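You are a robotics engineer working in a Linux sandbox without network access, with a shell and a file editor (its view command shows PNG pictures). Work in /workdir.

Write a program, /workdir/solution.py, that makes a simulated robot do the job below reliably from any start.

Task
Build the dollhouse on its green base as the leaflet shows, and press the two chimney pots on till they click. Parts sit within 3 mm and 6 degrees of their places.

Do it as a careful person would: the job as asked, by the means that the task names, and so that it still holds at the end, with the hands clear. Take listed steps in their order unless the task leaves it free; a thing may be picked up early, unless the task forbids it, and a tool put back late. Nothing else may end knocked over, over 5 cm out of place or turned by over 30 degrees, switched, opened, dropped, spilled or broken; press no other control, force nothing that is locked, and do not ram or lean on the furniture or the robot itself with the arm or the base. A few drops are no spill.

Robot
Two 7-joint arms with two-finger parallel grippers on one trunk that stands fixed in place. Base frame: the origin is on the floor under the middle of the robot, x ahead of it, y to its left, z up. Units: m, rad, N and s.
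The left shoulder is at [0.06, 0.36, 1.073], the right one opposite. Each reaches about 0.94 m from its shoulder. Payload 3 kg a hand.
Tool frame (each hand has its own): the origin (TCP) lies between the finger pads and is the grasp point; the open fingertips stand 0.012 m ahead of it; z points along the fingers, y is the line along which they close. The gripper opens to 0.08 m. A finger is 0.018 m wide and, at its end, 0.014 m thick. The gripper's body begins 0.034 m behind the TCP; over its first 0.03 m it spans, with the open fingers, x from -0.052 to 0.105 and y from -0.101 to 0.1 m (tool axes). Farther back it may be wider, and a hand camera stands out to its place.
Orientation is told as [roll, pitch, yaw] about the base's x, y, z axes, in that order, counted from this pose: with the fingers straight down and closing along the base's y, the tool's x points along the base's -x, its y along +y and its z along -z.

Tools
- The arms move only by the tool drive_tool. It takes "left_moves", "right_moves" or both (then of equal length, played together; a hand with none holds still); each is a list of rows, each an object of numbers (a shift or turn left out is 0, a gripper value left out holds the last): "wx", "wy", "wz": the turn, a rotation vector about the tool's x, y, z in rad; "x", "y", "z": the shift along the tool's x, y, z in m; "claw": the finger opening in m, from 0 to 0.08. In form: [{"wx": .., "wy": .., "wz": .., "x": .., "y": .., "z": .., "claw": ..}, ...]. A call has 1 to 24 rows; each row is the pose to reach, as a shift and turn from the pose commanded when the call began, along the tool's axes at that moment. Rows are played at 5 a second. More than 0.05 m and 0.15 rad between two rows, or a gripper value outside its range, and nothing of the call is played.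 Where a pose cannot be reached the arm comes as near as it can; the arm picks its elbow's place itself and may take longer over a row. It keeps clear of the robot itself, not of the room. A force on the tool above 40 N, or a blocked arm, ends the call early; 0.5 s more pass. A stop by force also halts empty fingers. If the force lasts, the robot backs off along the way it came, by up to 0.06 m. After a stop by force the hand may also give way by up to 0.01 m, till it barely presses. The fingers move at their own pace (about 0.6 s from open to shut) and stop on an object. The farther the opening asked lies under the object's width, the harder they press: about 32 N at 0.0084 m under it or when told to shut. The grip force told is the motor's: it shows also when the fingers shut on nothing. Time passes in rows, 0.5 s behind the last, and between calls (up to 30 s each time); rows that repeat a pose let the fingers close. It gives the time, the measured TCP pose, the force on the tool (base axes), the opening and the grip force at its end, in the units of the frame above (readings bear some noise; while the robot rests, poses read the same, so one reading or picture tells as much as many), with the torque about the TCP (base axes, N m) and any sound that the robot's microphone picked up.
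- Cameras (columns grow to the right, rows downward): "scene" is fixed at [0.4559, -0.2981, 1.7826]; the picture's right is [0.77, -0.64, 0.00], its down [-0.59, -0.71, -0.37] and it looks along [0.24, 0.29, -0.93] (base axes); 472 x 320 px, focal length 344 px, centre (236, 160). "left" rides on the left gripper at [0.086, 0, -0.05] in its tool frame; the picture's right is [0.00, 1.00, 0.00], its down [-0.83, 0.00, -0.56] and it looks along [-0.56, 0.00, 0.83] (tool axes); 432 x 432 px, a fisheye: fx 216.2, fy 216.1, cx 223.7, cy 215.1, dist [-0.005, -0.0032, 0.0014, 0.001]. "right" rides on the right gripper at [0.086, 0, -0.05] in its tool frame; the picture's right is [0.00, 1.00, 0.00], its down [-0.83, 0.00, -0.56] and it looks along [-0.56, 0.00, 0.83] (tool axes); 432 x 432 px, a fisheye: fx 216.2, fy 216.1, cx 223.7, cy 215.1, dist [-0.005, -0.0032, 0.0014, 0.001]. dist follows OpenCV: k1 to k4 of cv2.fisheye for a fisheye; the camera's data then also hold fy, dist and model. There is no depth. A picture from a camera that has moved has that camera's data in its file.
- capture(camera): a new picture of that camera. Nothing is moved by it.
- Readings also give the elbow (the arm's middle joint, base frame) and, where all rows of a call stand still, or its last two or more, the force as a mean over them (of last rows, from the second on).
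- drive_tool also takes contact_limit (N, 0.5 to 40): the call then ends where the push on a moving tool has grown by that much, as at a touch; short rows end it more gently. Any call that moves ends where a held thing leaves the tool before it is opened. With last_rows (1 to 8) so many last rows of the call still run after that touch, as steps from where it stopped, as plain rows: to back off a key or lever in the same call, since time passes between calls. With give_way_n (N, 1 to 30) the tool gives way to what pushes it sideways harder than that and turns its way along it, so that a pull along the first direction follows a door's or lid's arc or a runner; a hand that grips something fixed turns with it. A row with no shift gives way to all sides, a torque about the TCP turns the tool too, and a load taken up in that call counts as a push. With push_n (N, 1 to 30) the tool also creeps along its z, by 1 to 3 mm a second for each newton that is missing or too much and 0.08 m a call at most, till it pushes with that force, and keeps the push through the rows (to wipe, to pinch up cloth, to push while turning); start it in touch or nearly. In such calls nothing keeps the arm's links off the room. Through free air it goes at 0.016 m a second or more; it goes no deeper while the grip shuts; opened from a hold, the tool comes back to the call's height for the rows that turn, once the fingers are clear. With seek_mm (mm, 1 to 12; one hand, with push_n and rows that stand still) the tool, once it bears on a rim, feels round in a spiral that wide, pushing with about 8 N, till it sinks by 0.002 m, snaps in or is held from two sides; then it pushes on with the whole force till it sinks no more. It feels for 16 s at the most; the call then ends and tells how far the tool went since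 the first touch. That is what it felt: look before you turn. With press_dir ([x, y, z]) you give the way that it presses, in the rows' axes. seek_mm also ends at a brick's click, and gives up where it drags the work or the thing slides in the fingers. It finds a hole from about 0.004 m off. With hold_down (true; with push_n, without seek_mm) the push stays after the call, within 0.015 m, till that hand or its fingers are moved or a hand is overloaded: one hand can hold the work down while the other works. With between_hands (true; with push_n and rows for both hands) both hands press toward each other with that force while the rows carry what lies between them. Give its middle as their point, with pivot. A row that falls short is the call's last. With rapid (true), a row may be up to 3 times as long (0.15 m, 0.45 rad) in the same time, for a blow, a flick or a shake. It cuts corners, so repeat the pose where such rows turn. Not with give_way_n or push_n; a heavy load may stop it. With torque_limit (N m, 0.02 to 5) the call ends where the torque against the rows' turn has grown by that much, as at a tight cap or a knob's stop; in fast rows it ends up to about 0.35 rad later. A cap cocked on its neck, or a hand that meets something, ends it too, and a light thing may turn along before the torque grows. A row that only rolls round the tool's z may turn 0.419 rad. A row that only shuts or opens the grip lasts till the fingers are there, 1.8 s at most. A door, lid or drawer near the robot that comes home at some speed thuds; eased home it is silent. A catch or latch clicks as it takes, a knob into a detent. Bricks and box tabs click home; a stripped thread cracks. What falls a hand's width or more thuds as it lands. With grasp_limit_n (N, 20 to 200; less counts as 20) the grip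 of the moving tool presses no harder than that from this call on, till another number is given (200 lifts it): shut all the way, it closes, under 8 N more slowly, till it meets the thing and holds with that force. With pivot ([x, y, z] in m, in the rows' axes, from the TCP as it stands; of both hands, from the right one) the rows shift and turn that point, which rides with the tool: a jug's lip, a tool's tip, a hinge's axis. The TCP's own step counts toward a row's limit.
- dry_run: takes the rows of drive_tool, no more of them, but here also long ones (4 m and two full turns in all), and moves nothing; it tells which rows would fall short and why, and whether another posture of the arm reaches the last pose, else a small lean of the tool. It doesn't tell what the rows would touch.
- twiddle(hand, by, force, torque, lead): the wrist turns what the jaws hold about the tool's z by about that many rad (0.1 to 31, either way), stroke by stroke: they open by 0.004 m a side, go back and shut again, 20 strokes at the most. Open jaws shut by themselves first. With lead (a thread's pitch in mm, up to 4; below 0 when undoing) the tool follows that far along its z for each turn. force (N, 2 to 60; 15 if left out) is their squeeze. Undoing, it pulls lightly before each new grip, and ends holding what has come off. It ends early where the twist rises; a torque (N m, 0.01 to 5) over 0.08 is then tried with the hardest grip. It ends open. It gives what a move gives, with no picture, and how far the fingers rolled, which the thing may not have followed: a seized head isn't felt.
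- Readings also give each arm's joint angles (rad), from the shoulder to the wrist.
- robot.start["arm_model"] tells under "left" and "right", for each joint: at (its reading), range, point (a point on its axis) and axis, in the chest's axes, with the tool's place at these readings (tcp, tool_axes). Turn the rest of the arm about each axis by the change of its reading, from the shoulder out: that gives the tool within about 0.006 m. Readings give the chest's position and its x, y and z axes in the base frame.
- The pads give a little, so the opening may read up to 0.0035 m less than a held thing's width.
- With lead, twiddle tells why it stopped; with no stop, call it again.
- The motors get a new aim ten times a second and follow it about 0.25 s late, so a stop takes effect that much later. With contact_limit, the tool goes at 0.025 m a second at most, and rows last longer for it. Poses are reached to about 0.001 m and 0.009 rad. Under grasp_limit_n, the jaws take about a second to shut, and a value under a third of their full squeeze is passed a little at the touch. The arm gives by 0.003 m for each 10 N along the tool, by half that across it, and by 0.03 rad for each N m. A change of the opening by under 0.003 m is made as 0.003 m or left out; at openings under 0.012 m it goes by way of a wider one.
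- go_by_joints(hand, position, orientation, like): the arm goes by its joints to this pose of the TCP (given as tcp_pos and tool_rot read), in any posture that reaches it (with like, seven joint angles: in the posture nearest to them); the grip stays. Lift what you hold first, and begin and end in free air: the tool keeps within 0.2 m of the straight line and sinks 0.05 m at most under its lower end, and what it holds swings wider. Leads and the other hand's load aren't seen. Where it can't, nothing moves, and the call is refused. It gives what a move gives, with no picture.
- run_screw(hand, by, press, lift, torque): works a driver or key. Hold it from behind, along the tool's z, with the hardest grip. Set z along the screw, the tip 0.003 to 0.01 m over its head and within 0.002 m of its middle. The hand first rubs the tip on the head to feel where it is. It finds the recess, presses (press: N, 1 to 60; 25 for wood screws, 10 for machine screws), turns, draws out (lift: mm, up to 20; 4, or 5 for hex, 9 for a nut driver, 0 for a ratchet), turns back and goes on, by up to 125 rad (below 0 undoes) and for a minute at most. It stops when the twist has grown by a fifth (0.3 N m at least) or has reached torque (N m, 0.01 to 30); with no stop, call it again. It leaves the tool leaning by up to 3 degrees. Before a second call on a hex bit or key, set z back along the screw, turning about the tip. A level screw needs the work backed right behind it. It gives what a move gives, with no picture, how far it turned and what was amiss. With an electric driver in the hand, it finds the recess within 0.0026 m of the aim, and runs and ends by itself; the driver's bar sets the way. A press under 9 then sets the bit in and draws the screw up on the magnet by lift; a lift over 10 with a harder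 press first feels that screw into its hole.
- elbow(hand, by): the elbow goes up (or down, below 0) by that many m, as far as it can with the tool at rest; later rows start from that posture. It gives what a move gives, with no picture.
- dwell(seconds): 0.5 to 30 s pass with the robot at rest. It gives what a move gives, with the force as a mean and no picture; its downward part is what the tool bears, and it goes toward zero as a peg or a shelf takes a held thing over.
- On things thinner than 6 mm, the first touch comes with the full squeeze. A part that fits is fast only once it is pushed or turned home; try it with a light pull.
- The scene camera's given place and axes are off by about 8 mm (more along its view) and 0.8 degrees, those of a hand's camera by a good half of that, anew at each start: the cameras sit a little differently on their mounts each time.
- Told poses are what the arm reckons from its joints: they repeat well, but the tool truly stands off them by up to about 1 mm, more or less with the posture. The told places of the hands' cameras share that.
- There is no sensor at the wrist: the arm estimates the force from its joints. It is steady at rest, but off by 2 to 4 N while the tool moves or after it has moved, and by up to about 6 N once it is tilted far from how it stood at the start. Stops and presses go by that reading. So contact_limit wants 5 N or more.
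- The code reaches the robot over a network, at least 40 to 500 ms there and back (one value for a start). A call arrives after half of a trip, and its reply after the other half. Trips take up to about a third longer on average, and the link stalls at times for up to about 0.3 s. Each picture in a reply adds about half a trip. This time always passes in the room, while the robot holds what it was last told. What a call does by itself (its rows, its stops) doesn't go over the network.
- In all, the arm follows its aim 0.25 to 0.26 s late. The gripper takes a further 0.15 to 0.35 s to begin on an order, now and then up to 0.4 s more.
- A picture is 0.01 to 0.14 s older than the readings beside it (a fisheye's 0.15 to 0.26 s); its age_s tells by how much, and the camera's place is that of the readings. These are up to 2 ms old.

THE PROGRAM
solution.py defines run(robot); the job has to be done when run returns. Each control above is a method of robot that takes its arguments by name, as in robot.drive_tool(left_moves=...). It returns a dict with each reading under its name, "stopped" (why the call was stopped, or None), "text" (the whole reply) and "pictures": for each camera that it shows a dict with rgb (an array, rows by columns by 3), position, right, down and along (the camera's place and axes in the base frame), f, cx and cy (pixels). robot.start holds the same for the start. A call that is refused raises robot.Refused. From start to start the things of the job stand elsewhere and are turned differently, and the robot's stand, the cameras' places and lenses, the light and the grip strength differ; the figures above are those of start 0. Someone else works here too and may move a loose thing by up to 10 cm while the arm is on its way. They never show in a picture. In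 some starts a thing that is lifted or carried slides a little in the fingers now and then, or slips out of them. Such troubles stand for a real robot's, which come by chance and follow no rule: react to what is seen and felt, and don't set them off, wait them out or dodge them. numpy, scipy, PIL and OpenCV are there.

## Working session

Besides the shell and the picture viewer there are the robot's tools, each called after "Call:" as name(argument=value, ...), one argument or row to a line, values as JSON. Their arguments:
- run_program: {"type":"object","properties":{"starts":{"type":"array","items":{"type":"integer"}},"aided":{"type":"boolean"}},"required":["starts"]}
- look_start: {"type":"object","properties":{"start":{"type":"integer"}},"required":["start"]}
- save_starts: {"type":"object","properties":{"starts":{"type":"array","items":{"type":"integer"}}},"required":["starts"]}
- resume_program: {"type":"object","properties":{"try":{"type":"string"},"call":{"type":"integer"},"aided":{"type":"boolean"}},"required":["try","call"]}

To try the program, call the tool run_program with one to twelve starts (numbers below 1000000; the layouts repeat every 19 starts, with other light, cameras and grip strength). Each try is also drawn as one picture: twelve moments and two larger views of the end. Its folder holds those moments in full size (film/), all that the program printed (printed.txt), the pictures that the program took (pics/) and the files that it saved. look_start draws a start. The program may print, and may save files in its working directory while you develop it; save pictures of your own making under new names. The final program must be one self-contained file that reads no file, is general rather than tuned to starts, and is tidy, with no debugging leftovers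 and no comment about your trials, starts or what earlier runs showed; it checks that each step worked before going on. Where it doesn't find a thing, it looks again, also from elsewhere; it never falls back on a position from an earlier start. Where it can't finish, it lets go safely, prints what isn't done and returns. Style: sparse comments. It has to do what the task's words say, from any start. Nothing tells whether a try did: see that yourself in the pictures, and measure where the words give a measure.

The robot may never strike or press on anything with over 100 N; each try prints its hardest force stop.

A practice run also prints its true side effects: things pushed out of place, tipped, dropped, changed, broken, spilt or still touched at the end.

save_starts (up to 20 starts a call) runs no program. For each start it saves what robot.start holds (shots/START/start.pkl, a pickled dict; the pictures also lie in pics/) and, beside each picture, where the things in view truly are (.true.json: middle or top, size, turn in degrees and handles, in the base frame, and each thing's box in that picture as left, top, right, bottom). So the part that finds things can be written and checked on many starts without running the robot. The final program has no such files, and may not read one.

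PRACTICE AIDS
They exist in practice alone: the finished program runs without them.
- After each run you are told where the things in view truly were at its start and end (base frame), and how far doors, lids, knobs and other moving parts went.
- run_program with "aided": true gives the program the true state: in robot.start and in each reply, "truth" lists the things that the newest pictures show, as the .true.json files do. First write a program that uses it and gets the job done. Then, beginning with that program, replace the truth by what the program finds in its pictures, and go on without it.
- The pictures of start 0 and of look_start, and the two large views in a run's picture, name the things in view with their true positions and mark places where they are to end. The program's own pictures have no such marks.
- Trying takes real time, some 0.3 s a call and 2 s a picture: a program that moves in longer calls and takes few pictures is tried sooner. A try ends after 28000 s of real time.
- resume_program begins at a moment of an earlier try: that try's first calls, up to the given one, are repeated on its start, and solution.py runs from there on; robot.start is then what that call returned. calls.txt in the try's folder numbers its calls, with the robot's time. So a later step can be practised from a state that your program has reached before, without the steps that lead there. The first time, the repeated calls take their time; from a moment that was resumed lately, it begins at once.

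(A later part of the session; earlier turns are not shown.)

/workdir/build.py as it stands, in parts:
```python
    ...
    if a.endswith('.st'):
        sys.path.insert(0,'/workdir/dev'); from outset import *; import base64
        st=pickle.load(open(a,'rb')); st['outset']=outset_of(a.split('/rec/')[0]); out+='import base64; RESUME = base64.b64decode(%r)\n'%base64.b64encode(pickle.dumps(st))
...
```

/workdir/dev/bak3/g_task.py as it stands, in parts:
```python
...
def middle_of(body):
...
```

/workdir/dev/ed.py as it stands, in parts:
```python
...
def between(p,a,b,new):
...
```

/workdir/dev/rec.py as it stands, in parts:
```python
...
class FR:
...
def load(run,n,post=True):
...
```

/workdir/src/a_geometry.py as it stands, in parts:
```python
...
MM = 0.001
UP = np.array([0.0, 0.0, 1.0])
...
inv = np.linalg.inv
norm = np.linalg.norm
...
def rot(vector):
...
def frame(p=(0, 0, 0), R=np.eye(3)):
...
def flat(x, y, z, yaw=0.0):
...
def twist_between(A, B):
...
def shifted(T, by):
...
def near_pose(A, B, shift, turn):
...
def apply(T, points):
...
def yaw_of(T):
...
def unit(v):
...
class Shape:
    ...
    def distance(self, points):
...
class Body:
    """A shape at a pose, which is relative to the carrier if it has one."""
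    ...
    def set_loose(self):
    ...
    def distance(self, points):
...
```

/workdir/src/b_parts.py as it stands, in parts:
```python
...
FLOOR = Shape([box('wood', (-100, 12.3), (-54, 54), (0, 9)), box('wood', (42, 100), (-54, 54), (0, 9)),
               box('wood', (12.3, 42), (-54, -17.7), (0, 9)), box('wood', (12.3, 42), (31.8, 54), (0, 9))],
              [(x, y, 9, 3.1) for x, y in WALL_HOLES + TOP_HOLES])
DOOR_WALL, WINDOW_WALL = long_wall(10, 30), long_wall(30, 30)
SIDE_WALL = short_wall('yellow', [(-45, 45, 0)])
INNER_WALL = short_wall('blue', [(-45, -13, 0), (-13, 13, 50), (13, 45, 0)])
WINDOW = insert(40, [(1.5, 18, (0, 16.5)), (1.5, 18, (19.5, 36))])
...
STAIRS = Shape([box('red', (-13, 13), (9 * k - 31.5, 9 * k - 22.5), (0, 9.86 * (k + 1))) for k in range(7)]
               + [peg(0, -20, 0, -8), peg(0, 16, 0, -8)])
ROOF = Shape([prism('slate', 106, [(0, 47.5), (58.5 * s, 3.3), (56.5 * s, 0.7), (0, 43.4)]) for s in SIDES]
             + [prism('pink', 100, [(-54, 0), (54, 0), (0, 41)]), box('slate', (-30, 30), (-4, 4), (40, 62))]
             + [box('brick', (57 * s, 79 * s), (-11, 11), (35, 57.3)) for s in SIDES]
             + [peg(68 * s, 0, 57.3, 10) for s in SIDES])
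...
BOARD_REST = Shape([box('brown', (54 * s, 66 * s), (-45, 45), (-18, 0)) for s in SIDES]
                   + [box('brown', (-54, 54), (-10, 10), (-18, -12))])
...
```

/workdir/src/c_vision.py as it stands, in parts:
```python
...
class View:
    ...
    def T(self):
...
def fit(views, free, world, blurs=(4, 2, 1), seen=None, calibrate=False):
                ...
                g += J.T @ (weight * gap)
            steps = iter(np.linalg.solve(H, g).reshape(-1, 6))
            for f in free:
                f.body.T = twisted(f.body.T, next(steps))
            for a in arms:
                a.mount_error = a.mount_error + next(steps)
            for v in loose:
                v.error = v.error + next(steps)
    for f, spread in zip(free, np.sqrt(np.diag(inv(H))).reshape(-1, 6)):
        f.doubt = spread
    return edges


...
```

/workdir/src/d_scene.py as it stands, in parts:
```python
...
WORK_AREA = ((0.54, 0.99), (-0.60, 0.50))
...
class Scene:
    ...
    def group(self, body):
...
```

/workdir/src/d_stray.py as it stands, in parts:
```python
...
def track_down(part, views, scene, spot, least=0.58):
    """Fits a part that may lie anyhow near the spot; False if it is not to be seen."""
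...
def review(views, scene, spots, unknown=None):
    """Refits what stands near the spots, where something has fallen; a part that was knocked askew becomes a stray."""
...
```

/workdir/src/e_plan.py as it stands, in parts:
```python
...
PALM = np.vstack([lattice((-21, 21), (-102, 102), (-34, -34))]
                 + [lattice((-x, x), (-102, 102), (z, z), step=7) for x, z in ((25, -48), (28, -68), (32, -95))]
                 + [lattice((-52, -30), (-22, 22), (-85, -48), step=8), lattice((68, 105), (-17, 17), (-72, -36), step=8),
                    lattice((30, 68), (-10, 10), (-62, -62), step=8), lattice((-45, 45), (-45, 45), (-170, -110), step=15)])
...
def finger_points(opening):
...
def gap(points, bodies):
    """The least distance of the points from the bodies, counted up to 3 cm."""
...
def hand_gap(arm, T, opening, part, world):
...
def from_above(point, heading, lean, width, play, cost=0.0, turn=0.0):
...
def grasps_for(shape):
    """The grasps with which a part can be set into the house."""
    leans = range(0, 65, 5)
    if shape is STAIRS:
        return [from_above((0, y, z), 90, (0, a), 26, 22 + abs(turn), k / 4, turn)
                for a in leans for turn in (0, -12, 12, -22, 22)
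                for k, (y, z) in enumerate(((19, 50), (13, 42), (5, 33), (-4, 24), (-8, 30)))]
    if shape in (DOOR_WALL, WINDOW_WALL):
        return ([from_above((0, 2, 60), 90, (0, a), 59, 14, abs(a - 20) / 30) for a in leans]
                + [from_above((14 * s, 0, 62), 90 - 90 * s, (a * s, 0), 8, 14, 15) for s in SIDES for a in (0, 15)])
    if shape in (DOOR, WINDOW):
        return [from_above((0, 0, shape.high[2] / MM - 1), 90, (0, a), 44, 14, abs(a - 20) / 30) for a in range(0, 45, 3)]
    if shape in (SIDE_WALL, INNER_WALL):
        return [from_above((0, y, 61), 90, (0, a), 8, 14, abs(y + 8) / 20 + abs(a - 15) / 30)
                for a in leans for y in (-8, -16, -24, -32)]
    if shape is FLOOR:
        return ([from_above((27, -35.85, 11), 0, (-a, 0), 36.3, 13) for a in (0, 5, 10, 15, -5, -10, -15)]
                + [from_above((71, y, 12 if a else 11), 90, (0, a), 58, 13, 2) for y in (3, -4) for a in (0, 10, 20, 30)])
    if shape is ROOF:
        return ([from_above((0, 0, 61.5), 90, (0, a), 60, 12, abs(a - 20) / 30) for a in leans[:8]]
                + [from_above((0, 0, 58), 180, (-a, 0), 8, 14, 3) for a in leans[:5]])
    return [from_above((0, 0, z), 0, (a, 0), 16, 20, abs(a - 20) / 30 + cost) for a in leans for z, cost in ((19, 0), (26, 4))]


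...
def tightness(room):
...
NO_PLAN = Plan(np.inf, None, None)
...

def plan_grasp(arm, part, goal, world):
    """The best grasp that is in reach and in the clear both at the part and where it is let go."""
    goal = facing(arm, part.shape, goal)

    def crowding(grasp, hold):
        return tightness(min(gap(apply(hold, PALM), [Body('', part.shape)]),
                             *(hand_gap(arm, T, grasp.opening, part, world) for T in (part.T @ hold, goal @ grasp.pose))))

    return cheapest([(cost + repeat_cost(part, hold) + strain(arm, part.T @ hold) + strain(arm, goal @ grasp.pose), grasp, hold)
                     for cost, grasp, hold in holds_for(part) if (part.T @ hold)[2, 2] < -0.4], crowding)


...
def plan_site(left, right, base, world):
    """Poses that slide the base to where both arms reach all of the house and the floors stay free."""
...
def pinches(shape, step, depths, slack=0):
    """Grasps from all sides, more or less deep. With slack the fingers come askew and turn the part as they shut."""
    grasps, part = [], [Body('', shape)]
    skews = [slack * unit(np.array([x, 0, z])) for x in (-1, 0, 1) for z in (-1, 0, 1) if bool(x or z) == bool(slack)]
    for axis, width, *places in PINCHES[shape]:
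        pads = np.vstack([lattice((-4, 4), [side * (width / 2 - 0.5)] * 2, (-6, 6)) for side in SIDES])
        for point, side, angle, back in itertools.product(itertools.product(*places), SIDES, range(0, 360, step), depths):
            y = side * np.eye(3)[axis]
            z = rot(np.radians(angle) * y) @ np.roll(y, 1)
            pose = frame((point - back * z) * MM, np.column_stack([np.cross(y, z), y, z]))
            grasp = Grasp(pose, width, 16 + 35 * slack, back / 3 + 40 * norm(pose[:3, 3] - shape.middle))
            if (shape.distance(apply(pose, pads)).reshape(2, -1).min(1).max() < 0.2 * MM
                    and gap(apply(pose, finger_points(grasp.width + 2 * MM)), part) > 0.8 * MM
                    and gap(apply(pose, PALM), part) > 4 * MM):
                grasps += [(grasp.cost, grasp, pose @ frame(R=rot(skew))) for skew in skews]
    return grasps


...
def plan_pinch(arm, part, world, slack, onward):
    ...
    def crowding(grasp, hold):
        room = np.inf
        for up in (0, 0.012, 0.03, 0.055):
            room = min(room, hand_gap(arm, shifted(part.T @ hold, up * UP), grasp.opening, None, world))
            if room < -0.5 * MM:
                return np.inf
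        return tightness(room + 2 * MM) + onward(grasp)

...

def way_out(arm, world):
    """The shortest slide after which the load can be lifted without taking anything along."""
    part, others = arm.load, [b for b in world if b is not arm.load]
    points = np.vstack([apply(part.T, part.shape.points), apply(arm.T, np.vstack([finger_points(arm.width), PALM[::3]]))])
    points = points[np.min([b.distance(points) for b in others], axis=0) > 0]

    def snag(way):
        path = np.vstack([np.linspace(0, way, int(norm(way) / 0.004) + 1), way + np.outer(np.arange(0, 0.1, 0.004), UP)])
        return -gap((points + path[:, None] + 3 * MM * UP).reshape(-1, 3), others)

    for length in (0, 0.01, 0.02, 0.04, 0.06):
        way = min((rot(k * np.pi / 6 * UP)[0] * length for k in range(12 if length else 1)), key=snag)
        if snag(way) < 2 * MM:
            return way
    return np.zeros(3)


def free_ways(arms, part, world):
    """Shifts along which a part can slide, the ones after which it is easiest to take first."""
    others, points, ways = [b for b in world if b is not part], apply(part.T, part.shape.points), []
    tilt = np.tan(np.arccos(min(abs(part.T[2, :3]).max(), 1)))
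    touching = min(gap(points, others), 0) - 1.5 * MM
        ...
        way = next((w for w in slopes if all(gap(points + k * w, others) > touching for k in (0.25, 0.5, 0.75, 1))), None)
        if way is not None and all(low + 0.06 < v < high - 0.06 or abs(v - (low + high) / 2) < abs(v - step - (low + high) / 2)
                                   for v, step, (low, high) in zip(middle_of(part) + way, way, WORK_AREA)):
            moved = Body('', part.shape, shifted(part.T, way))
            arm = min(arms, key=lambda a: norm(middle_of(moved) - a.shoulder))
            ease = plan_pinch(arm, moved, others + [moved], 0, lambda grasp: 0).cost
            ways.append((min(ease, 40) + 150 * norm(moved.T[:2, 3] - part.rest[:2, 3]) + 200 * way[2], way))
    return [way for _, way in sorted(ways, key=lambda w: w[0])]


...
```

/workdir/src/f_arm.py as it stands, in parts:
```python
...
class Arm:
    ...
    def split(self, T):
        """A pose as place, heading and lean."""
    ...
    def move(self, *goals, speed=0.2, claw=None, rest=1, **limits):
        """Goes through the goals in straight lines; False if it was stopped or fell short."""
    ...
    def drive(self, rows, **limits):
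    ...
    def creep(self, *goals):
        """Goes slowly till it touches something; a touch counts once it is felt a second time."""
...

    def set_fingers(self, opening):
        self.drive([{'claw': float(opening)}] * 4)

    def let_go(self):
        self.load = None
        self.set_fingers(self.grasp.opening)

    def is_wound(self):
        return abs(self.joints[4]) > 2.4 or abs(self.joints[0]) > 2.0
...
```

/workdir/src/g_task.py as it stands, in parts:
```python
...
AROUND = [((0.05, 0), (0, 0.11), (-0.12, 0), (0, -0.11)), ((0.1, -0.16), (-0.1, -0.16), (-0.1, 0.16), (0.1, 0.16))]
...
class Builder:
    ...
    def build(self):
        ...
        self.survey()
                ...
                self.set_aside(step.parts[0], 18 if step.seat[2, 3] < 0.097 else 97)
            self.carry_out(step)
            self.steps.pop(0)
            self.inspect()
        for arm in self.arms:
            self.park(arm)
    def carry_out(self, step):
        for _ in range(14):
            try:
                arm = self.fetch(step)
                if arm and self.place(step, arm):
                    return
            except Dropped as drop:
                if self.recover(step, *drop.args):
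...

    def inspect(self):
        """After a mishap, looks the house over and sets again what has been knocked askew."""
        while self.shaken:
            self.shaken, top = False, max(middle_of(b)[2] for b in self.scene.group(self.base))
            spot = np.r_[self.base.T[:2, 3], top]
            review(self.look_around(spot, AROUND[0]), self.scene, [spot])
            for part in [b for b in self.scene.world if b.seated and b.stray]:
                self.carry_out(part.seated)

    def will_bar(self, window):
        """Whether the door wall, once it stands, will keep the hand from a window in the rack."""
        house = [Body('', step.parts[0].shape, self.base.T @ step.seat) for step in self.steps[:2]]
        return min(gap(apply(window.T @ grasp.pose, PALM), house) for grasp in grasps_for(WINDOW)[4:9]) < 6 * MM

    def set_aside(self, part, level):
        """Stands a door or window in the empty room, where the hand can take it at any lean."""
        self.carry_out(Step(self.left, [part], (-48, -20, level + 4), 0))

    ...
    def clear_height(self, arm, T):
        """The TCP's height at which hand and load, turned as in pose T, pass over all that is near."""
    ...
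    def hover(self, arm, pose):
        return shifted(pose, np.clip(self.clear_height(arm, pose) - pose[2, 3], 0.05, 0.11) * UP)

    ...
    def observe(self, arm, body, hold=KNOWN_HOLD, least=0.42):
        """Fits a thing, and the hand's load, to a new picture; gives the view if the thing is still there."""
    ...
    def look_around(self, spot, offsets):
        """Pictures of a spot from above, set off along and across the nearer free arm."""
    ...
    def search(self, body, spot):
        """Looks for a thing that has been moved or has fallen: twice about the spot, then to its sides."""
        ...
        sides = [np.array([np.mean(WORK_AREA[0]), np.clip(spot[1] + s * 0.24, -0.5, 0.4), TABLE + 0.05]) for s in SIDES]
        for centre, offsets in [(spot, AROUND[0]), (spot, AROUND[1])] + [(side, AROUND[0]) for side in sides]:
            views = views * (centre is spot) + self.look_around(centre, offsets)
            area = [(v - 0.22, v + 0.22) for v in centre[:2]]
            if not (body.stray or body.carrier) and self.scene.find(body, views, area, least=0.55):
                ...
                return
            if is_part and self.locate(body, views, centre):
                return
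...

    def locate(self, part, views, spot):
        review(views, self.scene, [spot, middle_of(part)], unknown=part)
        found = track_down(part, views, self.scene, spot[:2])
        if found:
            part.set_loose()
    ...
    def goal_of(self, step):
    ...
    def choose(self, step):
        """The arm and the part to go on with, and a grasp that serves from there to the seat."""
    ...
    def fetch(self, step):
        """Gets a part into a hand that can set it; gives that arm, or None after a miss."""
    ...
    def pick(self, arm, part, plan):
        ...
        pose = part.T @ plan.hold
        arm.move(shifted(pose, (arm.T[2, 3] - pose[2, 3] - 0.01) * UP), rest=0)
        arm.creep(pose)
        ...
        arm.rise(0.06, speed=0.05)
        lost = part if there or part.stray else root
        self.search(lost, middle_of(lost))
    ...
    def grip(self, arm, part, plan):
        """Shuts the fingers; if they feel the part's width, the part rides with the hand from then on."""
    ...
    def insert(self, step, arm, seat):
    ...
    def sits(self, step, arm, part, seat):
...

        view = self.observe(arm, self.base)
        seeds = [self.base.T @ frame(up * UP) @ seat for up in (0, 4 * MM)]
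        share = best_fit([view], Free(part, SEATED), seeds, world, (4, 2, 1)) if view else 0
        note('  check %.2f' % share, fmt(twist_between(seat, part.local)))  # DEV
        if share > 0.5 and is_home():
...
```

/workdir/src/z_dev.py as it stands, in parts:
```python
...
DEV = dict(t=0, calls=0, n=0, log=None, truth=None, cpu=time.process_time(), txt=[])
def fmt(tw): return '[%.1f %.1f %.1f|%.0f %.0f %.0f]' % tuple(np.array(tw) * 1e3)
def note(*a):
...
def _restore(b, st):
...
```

```bash
cd /workdir; python - <<'EOF'
import sys; sys.path.insert(0,'/workdir/dev'); from ed import *
sub('e_plan.py',
"""        return [from_above((0, y, z), 90, (0, a), 26, 22 + abs(turn), k / 4, turn)
                for a in leans for turn in (0, -12, 12, -22, 22)
                for k, (y, z) in enumerate(((19, 50), (13, 42), (5, 33), (-4, 24), (-8, 30)))]""",
"""        places = ((17, 38, 0), (11, 32, 0.3), (19, 50, 1.5), (13, 42, 1.5), (5, 33, 1.5), (-4, 24, 2), (-8, 30, 2.3))
        return [from_above((0, y, z), 90, (0, a), 26, 22 + abs(turn), cost, turn)
                for a in leans for turn in (0, -12, 12, -22, 22) for y, z, cost in places]""",
"""        return ([from_above((0, 2, 60), 90, (0, a), 59, 14, abs(a - 20) / 30) for a in leans]""",
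"""        return ([from_above((0, 2, z), 90, (0, a), 59, 14, abs(a - 20) / 30 + (z - 55) / 4) for a in leans for z in (55, 60)]""",
"""        return [from_above((0, y, 61), 90, (0, a), 8, 14, abs(y + 8) / 20 + abs(a - 15) / 30)
                for a in leans for y in (-8, -16, -24, -32)]""",
"""        return [from_above((0, y, z), 90, (0, a), 8, 14, abs(y + 8) / 20 + abs(a - 15) / 30 + (z - 56) / 4)
                for a in leans for y in (-8, -16, -24, -32) for z in (56, 61)]""",
# no skewed wide pinches
"""            if (shape.distance(apply(pose, pads))""","""            if (width + 70 * slack < 80 and shape.distance(apply(pose, pads))""",
# approach
"""def plan_grasp(arm, part, goal, world):""",'''def approach(T, by=0.03):
    """The hand comes straight down to this pose, and from there slides its pads along the part."""
    return shifted(T, by * unit(UP - T[:3, 1] * T[2, 1]))


def plan_grasp(arm, part, goal, world):''',
"""        return tightness(min(gap(apply(hold, PALM), [Body('', part.shape)]),
                             *(hand_gap(arm, T, grasp.opening, part, world) for T in (part.T @ hold, goal @ grasp.pose))))
""","""        poses = [part.T @ hold, goal @ grasp.pose] + [approach(part.T @ hold, by) for by in (0.015, 0.03)] * part.stray
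        return tightness(min(gap(apply(hold, PALM), [Body('', part.shape)]),
                             *(hand_gap(arm, T, grasp.opening, part, world) for T in poses)))
""",
"""        room = np.inf
        for up in (0, 0.012, 0.03, 0.055):
            room = min(room, hand_gap(arm, shifted(part.T @ hold, up * UP), grasp.opening, None, world))
""","""        room, T = np.inf, part.T @ hold
        for pose in (T, approach(T, 0.012), approach(T), shifted(approach(T), 0.025 * UP)):
            room = min(room, hand_gap(arm, pose, grasp.opening, None, world))
""")
between('e_plan.py','def way_out(arm, world):','def free_ways(','''def way_out(arm, world):
    """Hand poses after which the load lifts without taking anything along: upright in its holes, or slid clear."""
    part, others = arm.load, [b for b in world if b is not arm.load]
    pegs = part.shape.corners[part.shape.corners[:, 2] < -6 * MM]
    if part.T[2, 2] > 0.9 and gap(apply(part.T, pegs), others) < -3 * MM:
        return [flat(*part.T[:3, 3], yaw_of(part.T)) @ inv(part.T) @ arm.T]
    points = np.vstack([apply(part.T, part.shape.points), apply(arm.T, np.vstack([finger_points(arm.width), PALM[::3]]))])
    points = points[np.min([b.distance(points) for b in others], axis=0) > 0]

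    def snag(way):
        path = np.vstack([np.linspace(0, way, int(norm(way) / 0.004) + 1), way + np.outer(np.arange(0, 0.1, 0.004), UP)])
        return -gap((points + path[:, None] + 3 * MM * UP).reshape(-1, 3), others)

    for length in (0, 0.01, 0.02, 0.04, 0.06):
        way = min((rot(k * np.pi / 6 * UP)[0] * length for k in range(12 if length else 1)), key=snag)
        if snag(way) < 2 * MM:
            return [shifted(arm.T, by + 3 * MM * UP) for by in (0, way)]
    return [arm.T]


''')
sub('e_plan.py',"""        if way is not None and all(low + 0.06 < v < high - 0.06 or abs(v - (low + high) / 2) < abs(v - step - (low + high) / 2)
                                   for v, step, (low, high) in zip(middle_of(part) + way, way, WORK_AREA)):
""","""        if way is not None and outside(middle_of(part) + way) < max(outside(middle_of(part)), 0.03):
""",
"""            ways.append((min(ease, 40) + 150 * norm(moved.T[:2, 3] - part.rest[:2, 3]) + 200 * way[2], way))""",
"""            ways.append((min(ease, 40) + 150 * norm(way) + 200 * way[2] + 500 * outside(middle_of(moved)), way))""",
"""def free_ways(arms, part, world):""",'''def outside(point):
    """How far a point lies outside the part of the table where the hands work with ease."""
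    return norm(point[:2] - np.clip(point[:2], (0.63, -0.48), (0.86, 0.37)))


def free_ways(arms, part, world):''')
sub('f_arm.py',"""        self.load = None
        self.set_fingers(self.grasp.opening)
""","""        self.load = None
        if self.set_fingers(self.grasp.opening):
            self.set_fingers(self.grasp.opening)
""","""    def set_fingers(self, opening):
        self.drive([{'claw': float(opening)}] * 4)
""","""    def set_fingers(self, opening):
        \"\"\"Gives the reason if the fingers were halted.\"\"\"
        return self.drive([{'claw': float(opening)}] * 4)
""")
sub('g_task.py',
"""            self.carry_out(step)
            self.steps.pop(0)
            self.inspect()
""","""            self.carry_out(step)
            self.steps.pop(0)
            self.inspect()
""",
"""        for _ in range(14):
            try:
                arm = self.fetch(step)
""","""        for _ in range(14):
            if step is self.steps[0]:
                self.mend()
            try:
                arm = self.fetch(step)
""",
"""        return shifted(pose, np.clip(self.clear_height(arm, pose) - pose[2, 3], 0.05, 0.11) * UP)""",
"""        return shifted(approach(pose), np.clip(self.clear_height(arm, pose) - pose[2, 3] - 0.03, 0.02, 0.08) * UP)""",
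"""grasps_for(WINDOW)[4:9]""","""grasps_for(WINDOW)[4:9]""",
"""        for centre, offsets in [(spot, AROUND[0]), (spot, AROUND[1])] + [(side, AROUND[0]) for side in sides]:
            views = views * (centre is spot) + self.look_around(centre, offsets)
""","""        for k, centre in enumerate([spot, spot, *sides, spot]):
            views = views * (k == 1) + self.look_around(centre, AROUND[k == 1])
""","""            if is_part and self.locate(body, views, centre):""","""            if is_part and self.locate(body, views, centre, 0.58 if k < 4 else 0.48):""",
"""twice about the spot, then to its sides.\"\"\"""","""about the spot, to its sides and about the spot again.\"\"\"""",
"""    def locate(self, part, views, spot):""","""    def locate(self, part, views, spot, least=0.58):""",
"""track_down(part, views, self.scene, spot[:2])
        if found:""","""track_down(part, views, self.scene, spot[:2], least)
        if found:""",
"""        view = self.observe(arm, self.base)
        seeds""","""        view = self.observe(arm, self.base)
        if not view:
            self.search(self.base, middle_of(self.base))
        seeds""")
between('g_task.py','    def inspect(self):','    def will_bar(','''    def inspect(self):
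        """After a mishap, looks the house over for what has been knocked askew."""
        if self.shaken:
            self.shaken, top = False, max(middle_of(b)[2] for b in self.scene.group(self.base))
            spot = np.r_[self.base.T[:2, 3], top]
            review(self.look_around(spot, AROUND[0]), self.scene, [spot])

    def mend(self):
        """Sets knocked parts of the house again, unless others hold them in."""
        for part in self.scene.world:
            if part.seated and part.stray and not any(arm.load for arm in self.arms):
                if self.choose(part.seated)[2] is NO_PLAN:
                    part.carrier, part.local, part.stray = self.base, part.seated.seat, False
                else:
                    self.carry_out(part.seated)

''')
between('g_task.py',"        arm.move(shifted(pose, (arm.T[2, 3] - pose[2, 3] - 0.01) * UP), rest=0)","        lost = part if there",'''        arm.move(frame((*approach(pose)[:2, 3], arm.T[2, 3] - 0.01), pose[:3, :3]), rest=0)
        arm.creep(approach(pose), pose)
        there = self.observe(arm, root, least=0.25) or part.stray
        if not near_pose(pose, part.T @ plan.hold, 0.02, 0.5):
            arm.withdraw()
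            return False
        if there and near_pose(arm.T, pose, 4 * MM, 0.05) and self.grip(arm, part, plan):
            if part.shape in (FLOOR, ROOF) and not part.stray:
                self.scene.world.append(Body('rest', BOARD_REST, part.T))
            part.rest = part.T
            way = way_out(arm, self.scene.world) if part.stray else [arm.T]
            if not near_pose(way[-1], arm.T, 4 * MM, 0.03): note('  WAY OUT', fmt(twist_between(arm.T, way[-1])))  # DEV
            if arm.move(*way * part.stray, shifted(way[-1], 0.025 * UP), speed=0.03, rest=0):
                return True
            arm.creep(pose)
            arm.let_go()
            part.set_loose()
        note('  MISS', bool(there), fmt(twist_between(pose, arm.T)))  # DEV
        arm.set_fingers(plan.grasp.opening)
        arm.withdraw()
''')
sub('f_arm.py',"""    def set_fingers(self, opening):""","""    def withdraw(self):
        self.move(approach(self.T), shifted(approach(self.T), 0.03 * UP), speed=0.05)

    def set_fingers(self, opening):""")
sub('c_vision.py',"""    for f, spread in zip(free, np.sqrt(np.diag(inv(H))).reshape(-1, 6)):
        f.doubt = spread
""","")
EOF
cd dev; cat > nom.py <<'EOF'
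"""nominal plans on the surveyed layouts"""
from rec import *
lib.DEV['quiet']=True
for f in sorted(glob.glob('/workdir/runs/%s*/rec/step00.st'%sys.argv[1])):
    b=Builder(FR()); lib._restore(b,pickle.load(open(f,'rb'))); W=b.scene.world; out=[]; t=time.time()
    for k,step in enumerate(list(b.steps)):
        arm,part,plan=b.choose(step)
        if plan is NO_PLAN: out.append(part.name[:4]+' NONE')
        elif part.shape in (STAIRS,DOOR_WALL,WINDOW_WALL,SIDE_WALL,INNER_WALL):
            g=[hand_gap(arm,T,plan.grasp.opening,part,W)*1e3 for T in (part.T@plan.hold,b.goal_of(step)@plan.grasp.pose)]
            out.append('%s z%.0f L%.0f c%.1f g%.0f/%.0f'%(part.name[:2],plan.hold[2,3]*1e3,np.degrees(np.arccos(-plan.hold[2,2])),plan.cost,*g))
        part.carrier,part.local,part.seated=b.base,step.seat,step
        if k==0: b.base.T=plan_site(b.left,b.right,b.base,[x for x in W if x is not part])[-1]
    print(f.split('/')[3][-3:],' | '.join(out),'%.0fs'%(time.time()-t),flush=True)
EOF
(OMP_NUM_THREADS=1 python nom.py 024 > o1.txt 2>&1 &); OMP_NUM_THREADS=1 python nom.py 029; sleep 5; cat o1.txt
```

```text
900 st z38 L25 c1.0 g22/23 | do z60 L20 c1.8 g28/6 | si z61 L15 c1.5 g6/23 | si z56 L0 c1.2 g5/19 | in z56 L10 c0.7 g13/6 | wi z55 L25 c1.2 g28/28 | si z61 L10 c1.5 g6/28 | si z56 L0 c1.2 g5/20 | in z56 L5 c0.4 g28/11 5s
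901 st z38 L25 c0.9 g13/23 | do z60 L20 c1.8 g28/6 | si z61 L15 c2.7 g6/24 | si z56 L0 c1.2 g5/19 | in z56 L5 c0.9 g12/5 | wi z55 L20 c0.7 g28/28 | si z61 L15 c3.0 g6/28 | si z56 L0 c1.2 g5/20 | in z56 L5 c0.4 g28/11 5s
902 st z32 L40 c3.4 g17/17 | do z60 L20 c2.5 g28/6 | si z61 L15 c2.8 g6/23 | si z56 L0 c1.2 g5/19 | in z56 L5 c0.9 g12/5 | wi z55 L20 c1.1 g28/28 | si z61 L10 c3.0 g6/28 | si z56 L0 c2.0 g5/20 | in z56 L5 c0.9 g28/11 5s
903 st z38 L30 c1.1 g17/23 | do z55 L15 c1.1 g27/5 | si z61 L10 c1.8 g6/22 | si z56 L0 c1.2 g5/19 | in z56 L5 c0.9 g12/5 | wi z55 L20 c0.5 g28/28 | si z56 L5 c1.8 g4/26 | si z56 L0 c1.5 g5/20 | in z56 L5 c0.4 g28/11 5s
904 st z32 L30 c2.4 g17/17 | do z60 L20 c2.6 g28/6 | si z61 L15 c1.7 g6/23 | si z56 L0 c1.2 g5/19 | in z56 L10 c0.7 g13/6 | wi z55 L20 c0.6 g28/28 | si z61 L10 c2.4 g6/28 | si z56 L0 c1.2 g5/20 | in z56 L5 c0.4 g28/11 5s
905 st z38 L30 c1.6 g23/23 | do z60 L25 c4.0 g26/4 | wind NONE | si z61 L15 c3.3 g6/26 | si z56 L0 c1.2 g5/19 | in z56 L10 c0.8 g13/6 | wi z55 L25 c1.0 g28/28 | si z61 L15 c3.6 g6/28 | si z56 L0 c1.2 g5/20 | in z56 L5 c0.5 g28/11 4s
906 st z38 L25 c1.2 g23/23 | do z60 L20 c2.1 g28/6 | si z61 L15 c1.9 g6/23 | si z56 L0 c1.2 g5/19 | in z56 L5 c0.9 g12/5 | wi z55 L35 c2.0 g28/28 | si z61 L10 c2.5 g6/28 | si z56 L0 c1.2 g5/20 | in z56 L5 c0.4 g28/11 5s
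907 st z32 L30 c2.1 g17/17 | do z60 L20 c2.8 g28/6 | wind NONE | si z56 L5 c2.2 g4/23 | si z56 L0 c1.6 g5/19 | in z56 L5 c1.1 g12/5 | wi z55 L30 c1.5 g28/28 | si z61 L10 c2.5 g6/28 | si z56 L0 c2.4 g5/20 | in z56 L5 c1.4 g28/11 4s
908 st z38 L20 c0.5 g12/24 | do z55 L15 c0.7 g27/5 | si z61 L15 c1.5 g6/23 | si z56 L0 c1.2 g5/19 | in z56 L15 c0.7 g11/6 | wi z55 L30 c2.0 g28/28 | si z61 L10 c1.5 g6/28 | si z56 L0 c1.2 g5/20 | in z56 L10 c0.3 g28/12 5s
909 st z32 L35 c1.9 g17/17 | do z60 L30 c9.0 g23/3 | wind NONE | si z61 L20 c4.6 g6/26 | si z56 L0 c1.3 g5/19 | in z56 L10 c1.0 g13/6 | wi z55 L30 c2.3 g28/28 | si z61 L15 c4.7 g6/28 | si z56 L0 c1.4 g5/20 | in z56 L10 c1.0 g28/12 3s
910 st z38 L20 c0.6 g17/24 | do z60 L25 c2.9 g26/4 | si z61 L15 c3.6 g6/26 | si z56 L0 c1.2 g5/19 | in z56 L5 c0.9 g12/5 | wi z55 L25 c0.9 g28/28 | si z61 L15 c3.6 g6/28 | si z56 L0 c1.8 g5/20 | in z56 L5 c0.8 g28/11 5s
911 st z38 L30 c1.1 g23/23 | do z60 L25 c4.0 g26/4 | wind NONE | si z61 L20 c5.1 g6/26 | si z56 L0 c1.2 g5/19 | in z56 L5 c0.9 g12/5 | wi z55 L30 c1.5 g28/28 | si z61 L15 c4.8 g6/28 | si z56 L0 c1.9 g5/20 | in z56 L5 c1.0 g28/11 4s
500 st z32 L25 c1.4 g17/17 | do z60 L20 c2.5 g28/6 | si z61 L15 c1.9 g6/23 | si z56 L0 c1.2 g5/19 | in z56 L10 c0.8 g13/6 | wi z55 L20 c0.9 g28/28 | si z61 L10 c2.0 g6/28 | si z56 L0 c1.2 g5/20 | in z56 L5 c0.4 g28/11 5s
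501 st z38 L25 c1.0 g22/23 | do z60 L20 c1.8 g28/6 | si z61 L15 c1.5 g6/23 | si z56 L0 c1.2 g5/19 | in z56 L10 c0.7 g13/6 | wi z55 L25 c1.1 g28/28 | si z61 L10 c1.5 g6/28 | si z56 L0 c1.2 g5/20 | in z56 L5 c0.4 g28/11 5s
502 st z38 L25 c0.9 g13/23 | do z60 L20 c1.8 g28/6 | si z61 L15 c2.8 g6/24 | si z56 L0 c1.2 g5/19 | in z56 L5 c0.9 g12/5 | wi z55 L20 c0.7 g28/28 | si z61 L15 c3.1 g6/28 | si z56 L0 c1.2 g5/20 | in z56 L5 c0.4 g28/11 5s
503 st z32 L40 c3.5 g17/17 | do z60 L20 c2.5 g28/6 | si z61 L15 c2.8 g6/23 | si z56 L0 c1.2 g5/19 | in z56 L5 c0.9 g12/5 | wi z55 L20 c1.1 g28/28 | si z61 L10 c3.0 g6/28 | si z56 L0 c2.0 g5/20 | in z56 L5 c0.9 g28/11 5s
504 st z38 L30 c1.1 g17/23 | do z55 L15 c1.3 g27/5 | si z61 L10 c1.8 g6/22 | si z56 L0 c1.2 g5/19 | in z56 L5 c0.9 g12/5 | wi z55 L20 c0.5 g28/28 | si z56 L5 c1.9 g4/26 | si z56 L0 c1.5 g5/20 | in z56 L5 c0.4 g28/11 5s
505 st z32 L30 c2.5 g17/17 | do z60 L20 c2.6 g28/6 | si z61 L15 c1.7 g6/23 | si z56 L0 c1.2 g5/19 | in z56 L10 c0.7 g13/6 | wi z55 L20 c0.6 g28/28 | si z61 L10 c2.3 g6/28 | si z56 L0 c1.2 g5/20 | in z56 L5 c0.4 g28/11 5s
506 st z38 L30 c1.6 g23/23 | do z60 L25 c3.9 g26/4 | wind NONE | si z61 L15 c3.3 g6/26 | si z56 L0 c1.2 g5/19 | in z56 L10 c0.8 g13/6 | wi z55 L25 c1.0 g28/28 | si z61 L15 c3.6 g6/28 | si z56 L0 c1.2 g5/20 | in z56 L5 c0.4 g28/11 3s
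507 st z32 L25 c1.2 g17/17 | do z60 L20 c2.2 g28/6 | si z61 L15 c1.9 g6/23 | si z56 L0 c1.2 g5/19 | in z56 L5 c0.9 g12/5 | wi z55 L35 c2.0 g28/28 | si z61 L10 c2.5 g6/28 | si z56 L0 c1.2 g5/20 | in z56 L5 c0.4 g28/11 3s
508 st z32 L30 c2.2 g17/17 | do z60 L20 c2.8 g28/6 | wind NONE | si z56 L5 c2.2 g4/23 | si z56 L0 c1.6 g5/19 | in z56 L5 c1.1 g12/5 | wi z55 L30 c1.4 g28/28 | si z61 L10 c2.5 g6/28 | si z56 L0 c2.4 g5/20 | in z56 L5 c1.4 g28/11 3s
509 st z38 L20 c0.5 g13/24 | do z55 L15 c0.7 g27/5 | si z61 L15 c1.5 g6/23 | si z56 L0 c1.2 g5/19 | in z56 L15 c0.7 g11/6 | wi z55 L30 c2.0 g28/28 | si z61 L10 c1.5 g6/28 | si z56 L0 c1.2 g5/20 | in z56 L10 c0.3 g28/12 5s
510 st z38 L35 c1.9 g23/23 | do z60 L30 c8.8 g23/3 | wind NONE | si z61 L20 c4.5 g6/26 | si z56 L0 c1.2 g5/19 | in z56 L10 c0.9 g13/6 | wi z55 L30 c2.2 g28/28 | si z61 L15 c4.6 g6/28 | si z56 L0 c1.4 g5/20 | in z56 L10 c0.9 g28/12 3s
511 st z38 L20 c0.6 g17/24 | do z60 L25 c2.9 g26/4 | si z61 L15 c3.6 g6/26 | si z56 L0 c1.2 g5/19 | in z56 L5 c0.9 g12/5 | wi z55 L25 c0.9 g28/28 | si z61 L15 c3.7 g6/28 | si z56 L0 c1.8 g5/20 | in z56 L5 c0.8 g28/11 5s
```

```bash
cd /workdir; ls; ls dev; wc -l src/*.py; python build.py final && python dev/lint.py
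```

```text
build.py
dev
mont.py
pics
runs
shots
solution.py
src
start0
up.py
v
ba.py
bak1
bak2
bak3
bak4
bak5
bench.py
bind.py
brief.sh
bshow.py
bsum.py
col.py
col2.py
core0.py
dbg.py
doors.py
dragt.py
drops.py
ed.py
f1.txt
f2.txt
feas.py
feas2.py
fin.py
flat_t.py
gr.py
held.py
inject.py
kin.py
lab.pk
lab.py
lab2.py
lay.py
lib.py
lint.py
look.py
m1.py
m2.py
m3.py
m4.py
m5.py
m6.py
m7.py
meas.py
mem.py
ms.py
nom.py
o1.txt
o2.txt
odd.sh
outset.py
pl.py
plan_t.py
rec.py
roofs.pk
show.py
sl.py
sl2.py
smoke.py
story.sh
stray.py
sv.py
t1.py
t2.py
t3.py
t4.py
t608.py
t_arm.py
test_drops.py
test_stuck.py
tr.py
vis.py
why.py
wo.py
   199 src/a_geometry.py
    84 src/b_parts.py
   279 src/c_vision.py
   126 src/d_scene.py
   211 src/d_stray.py
   428 src/e_plan.py
   126 src/f_arm.py
   648 src/g_task.py
    60 src/z_dev.py
  2161 total
2049 lines
unused globals ['run']
unused methods []
unused attrs []
long lines 3 max 136
```

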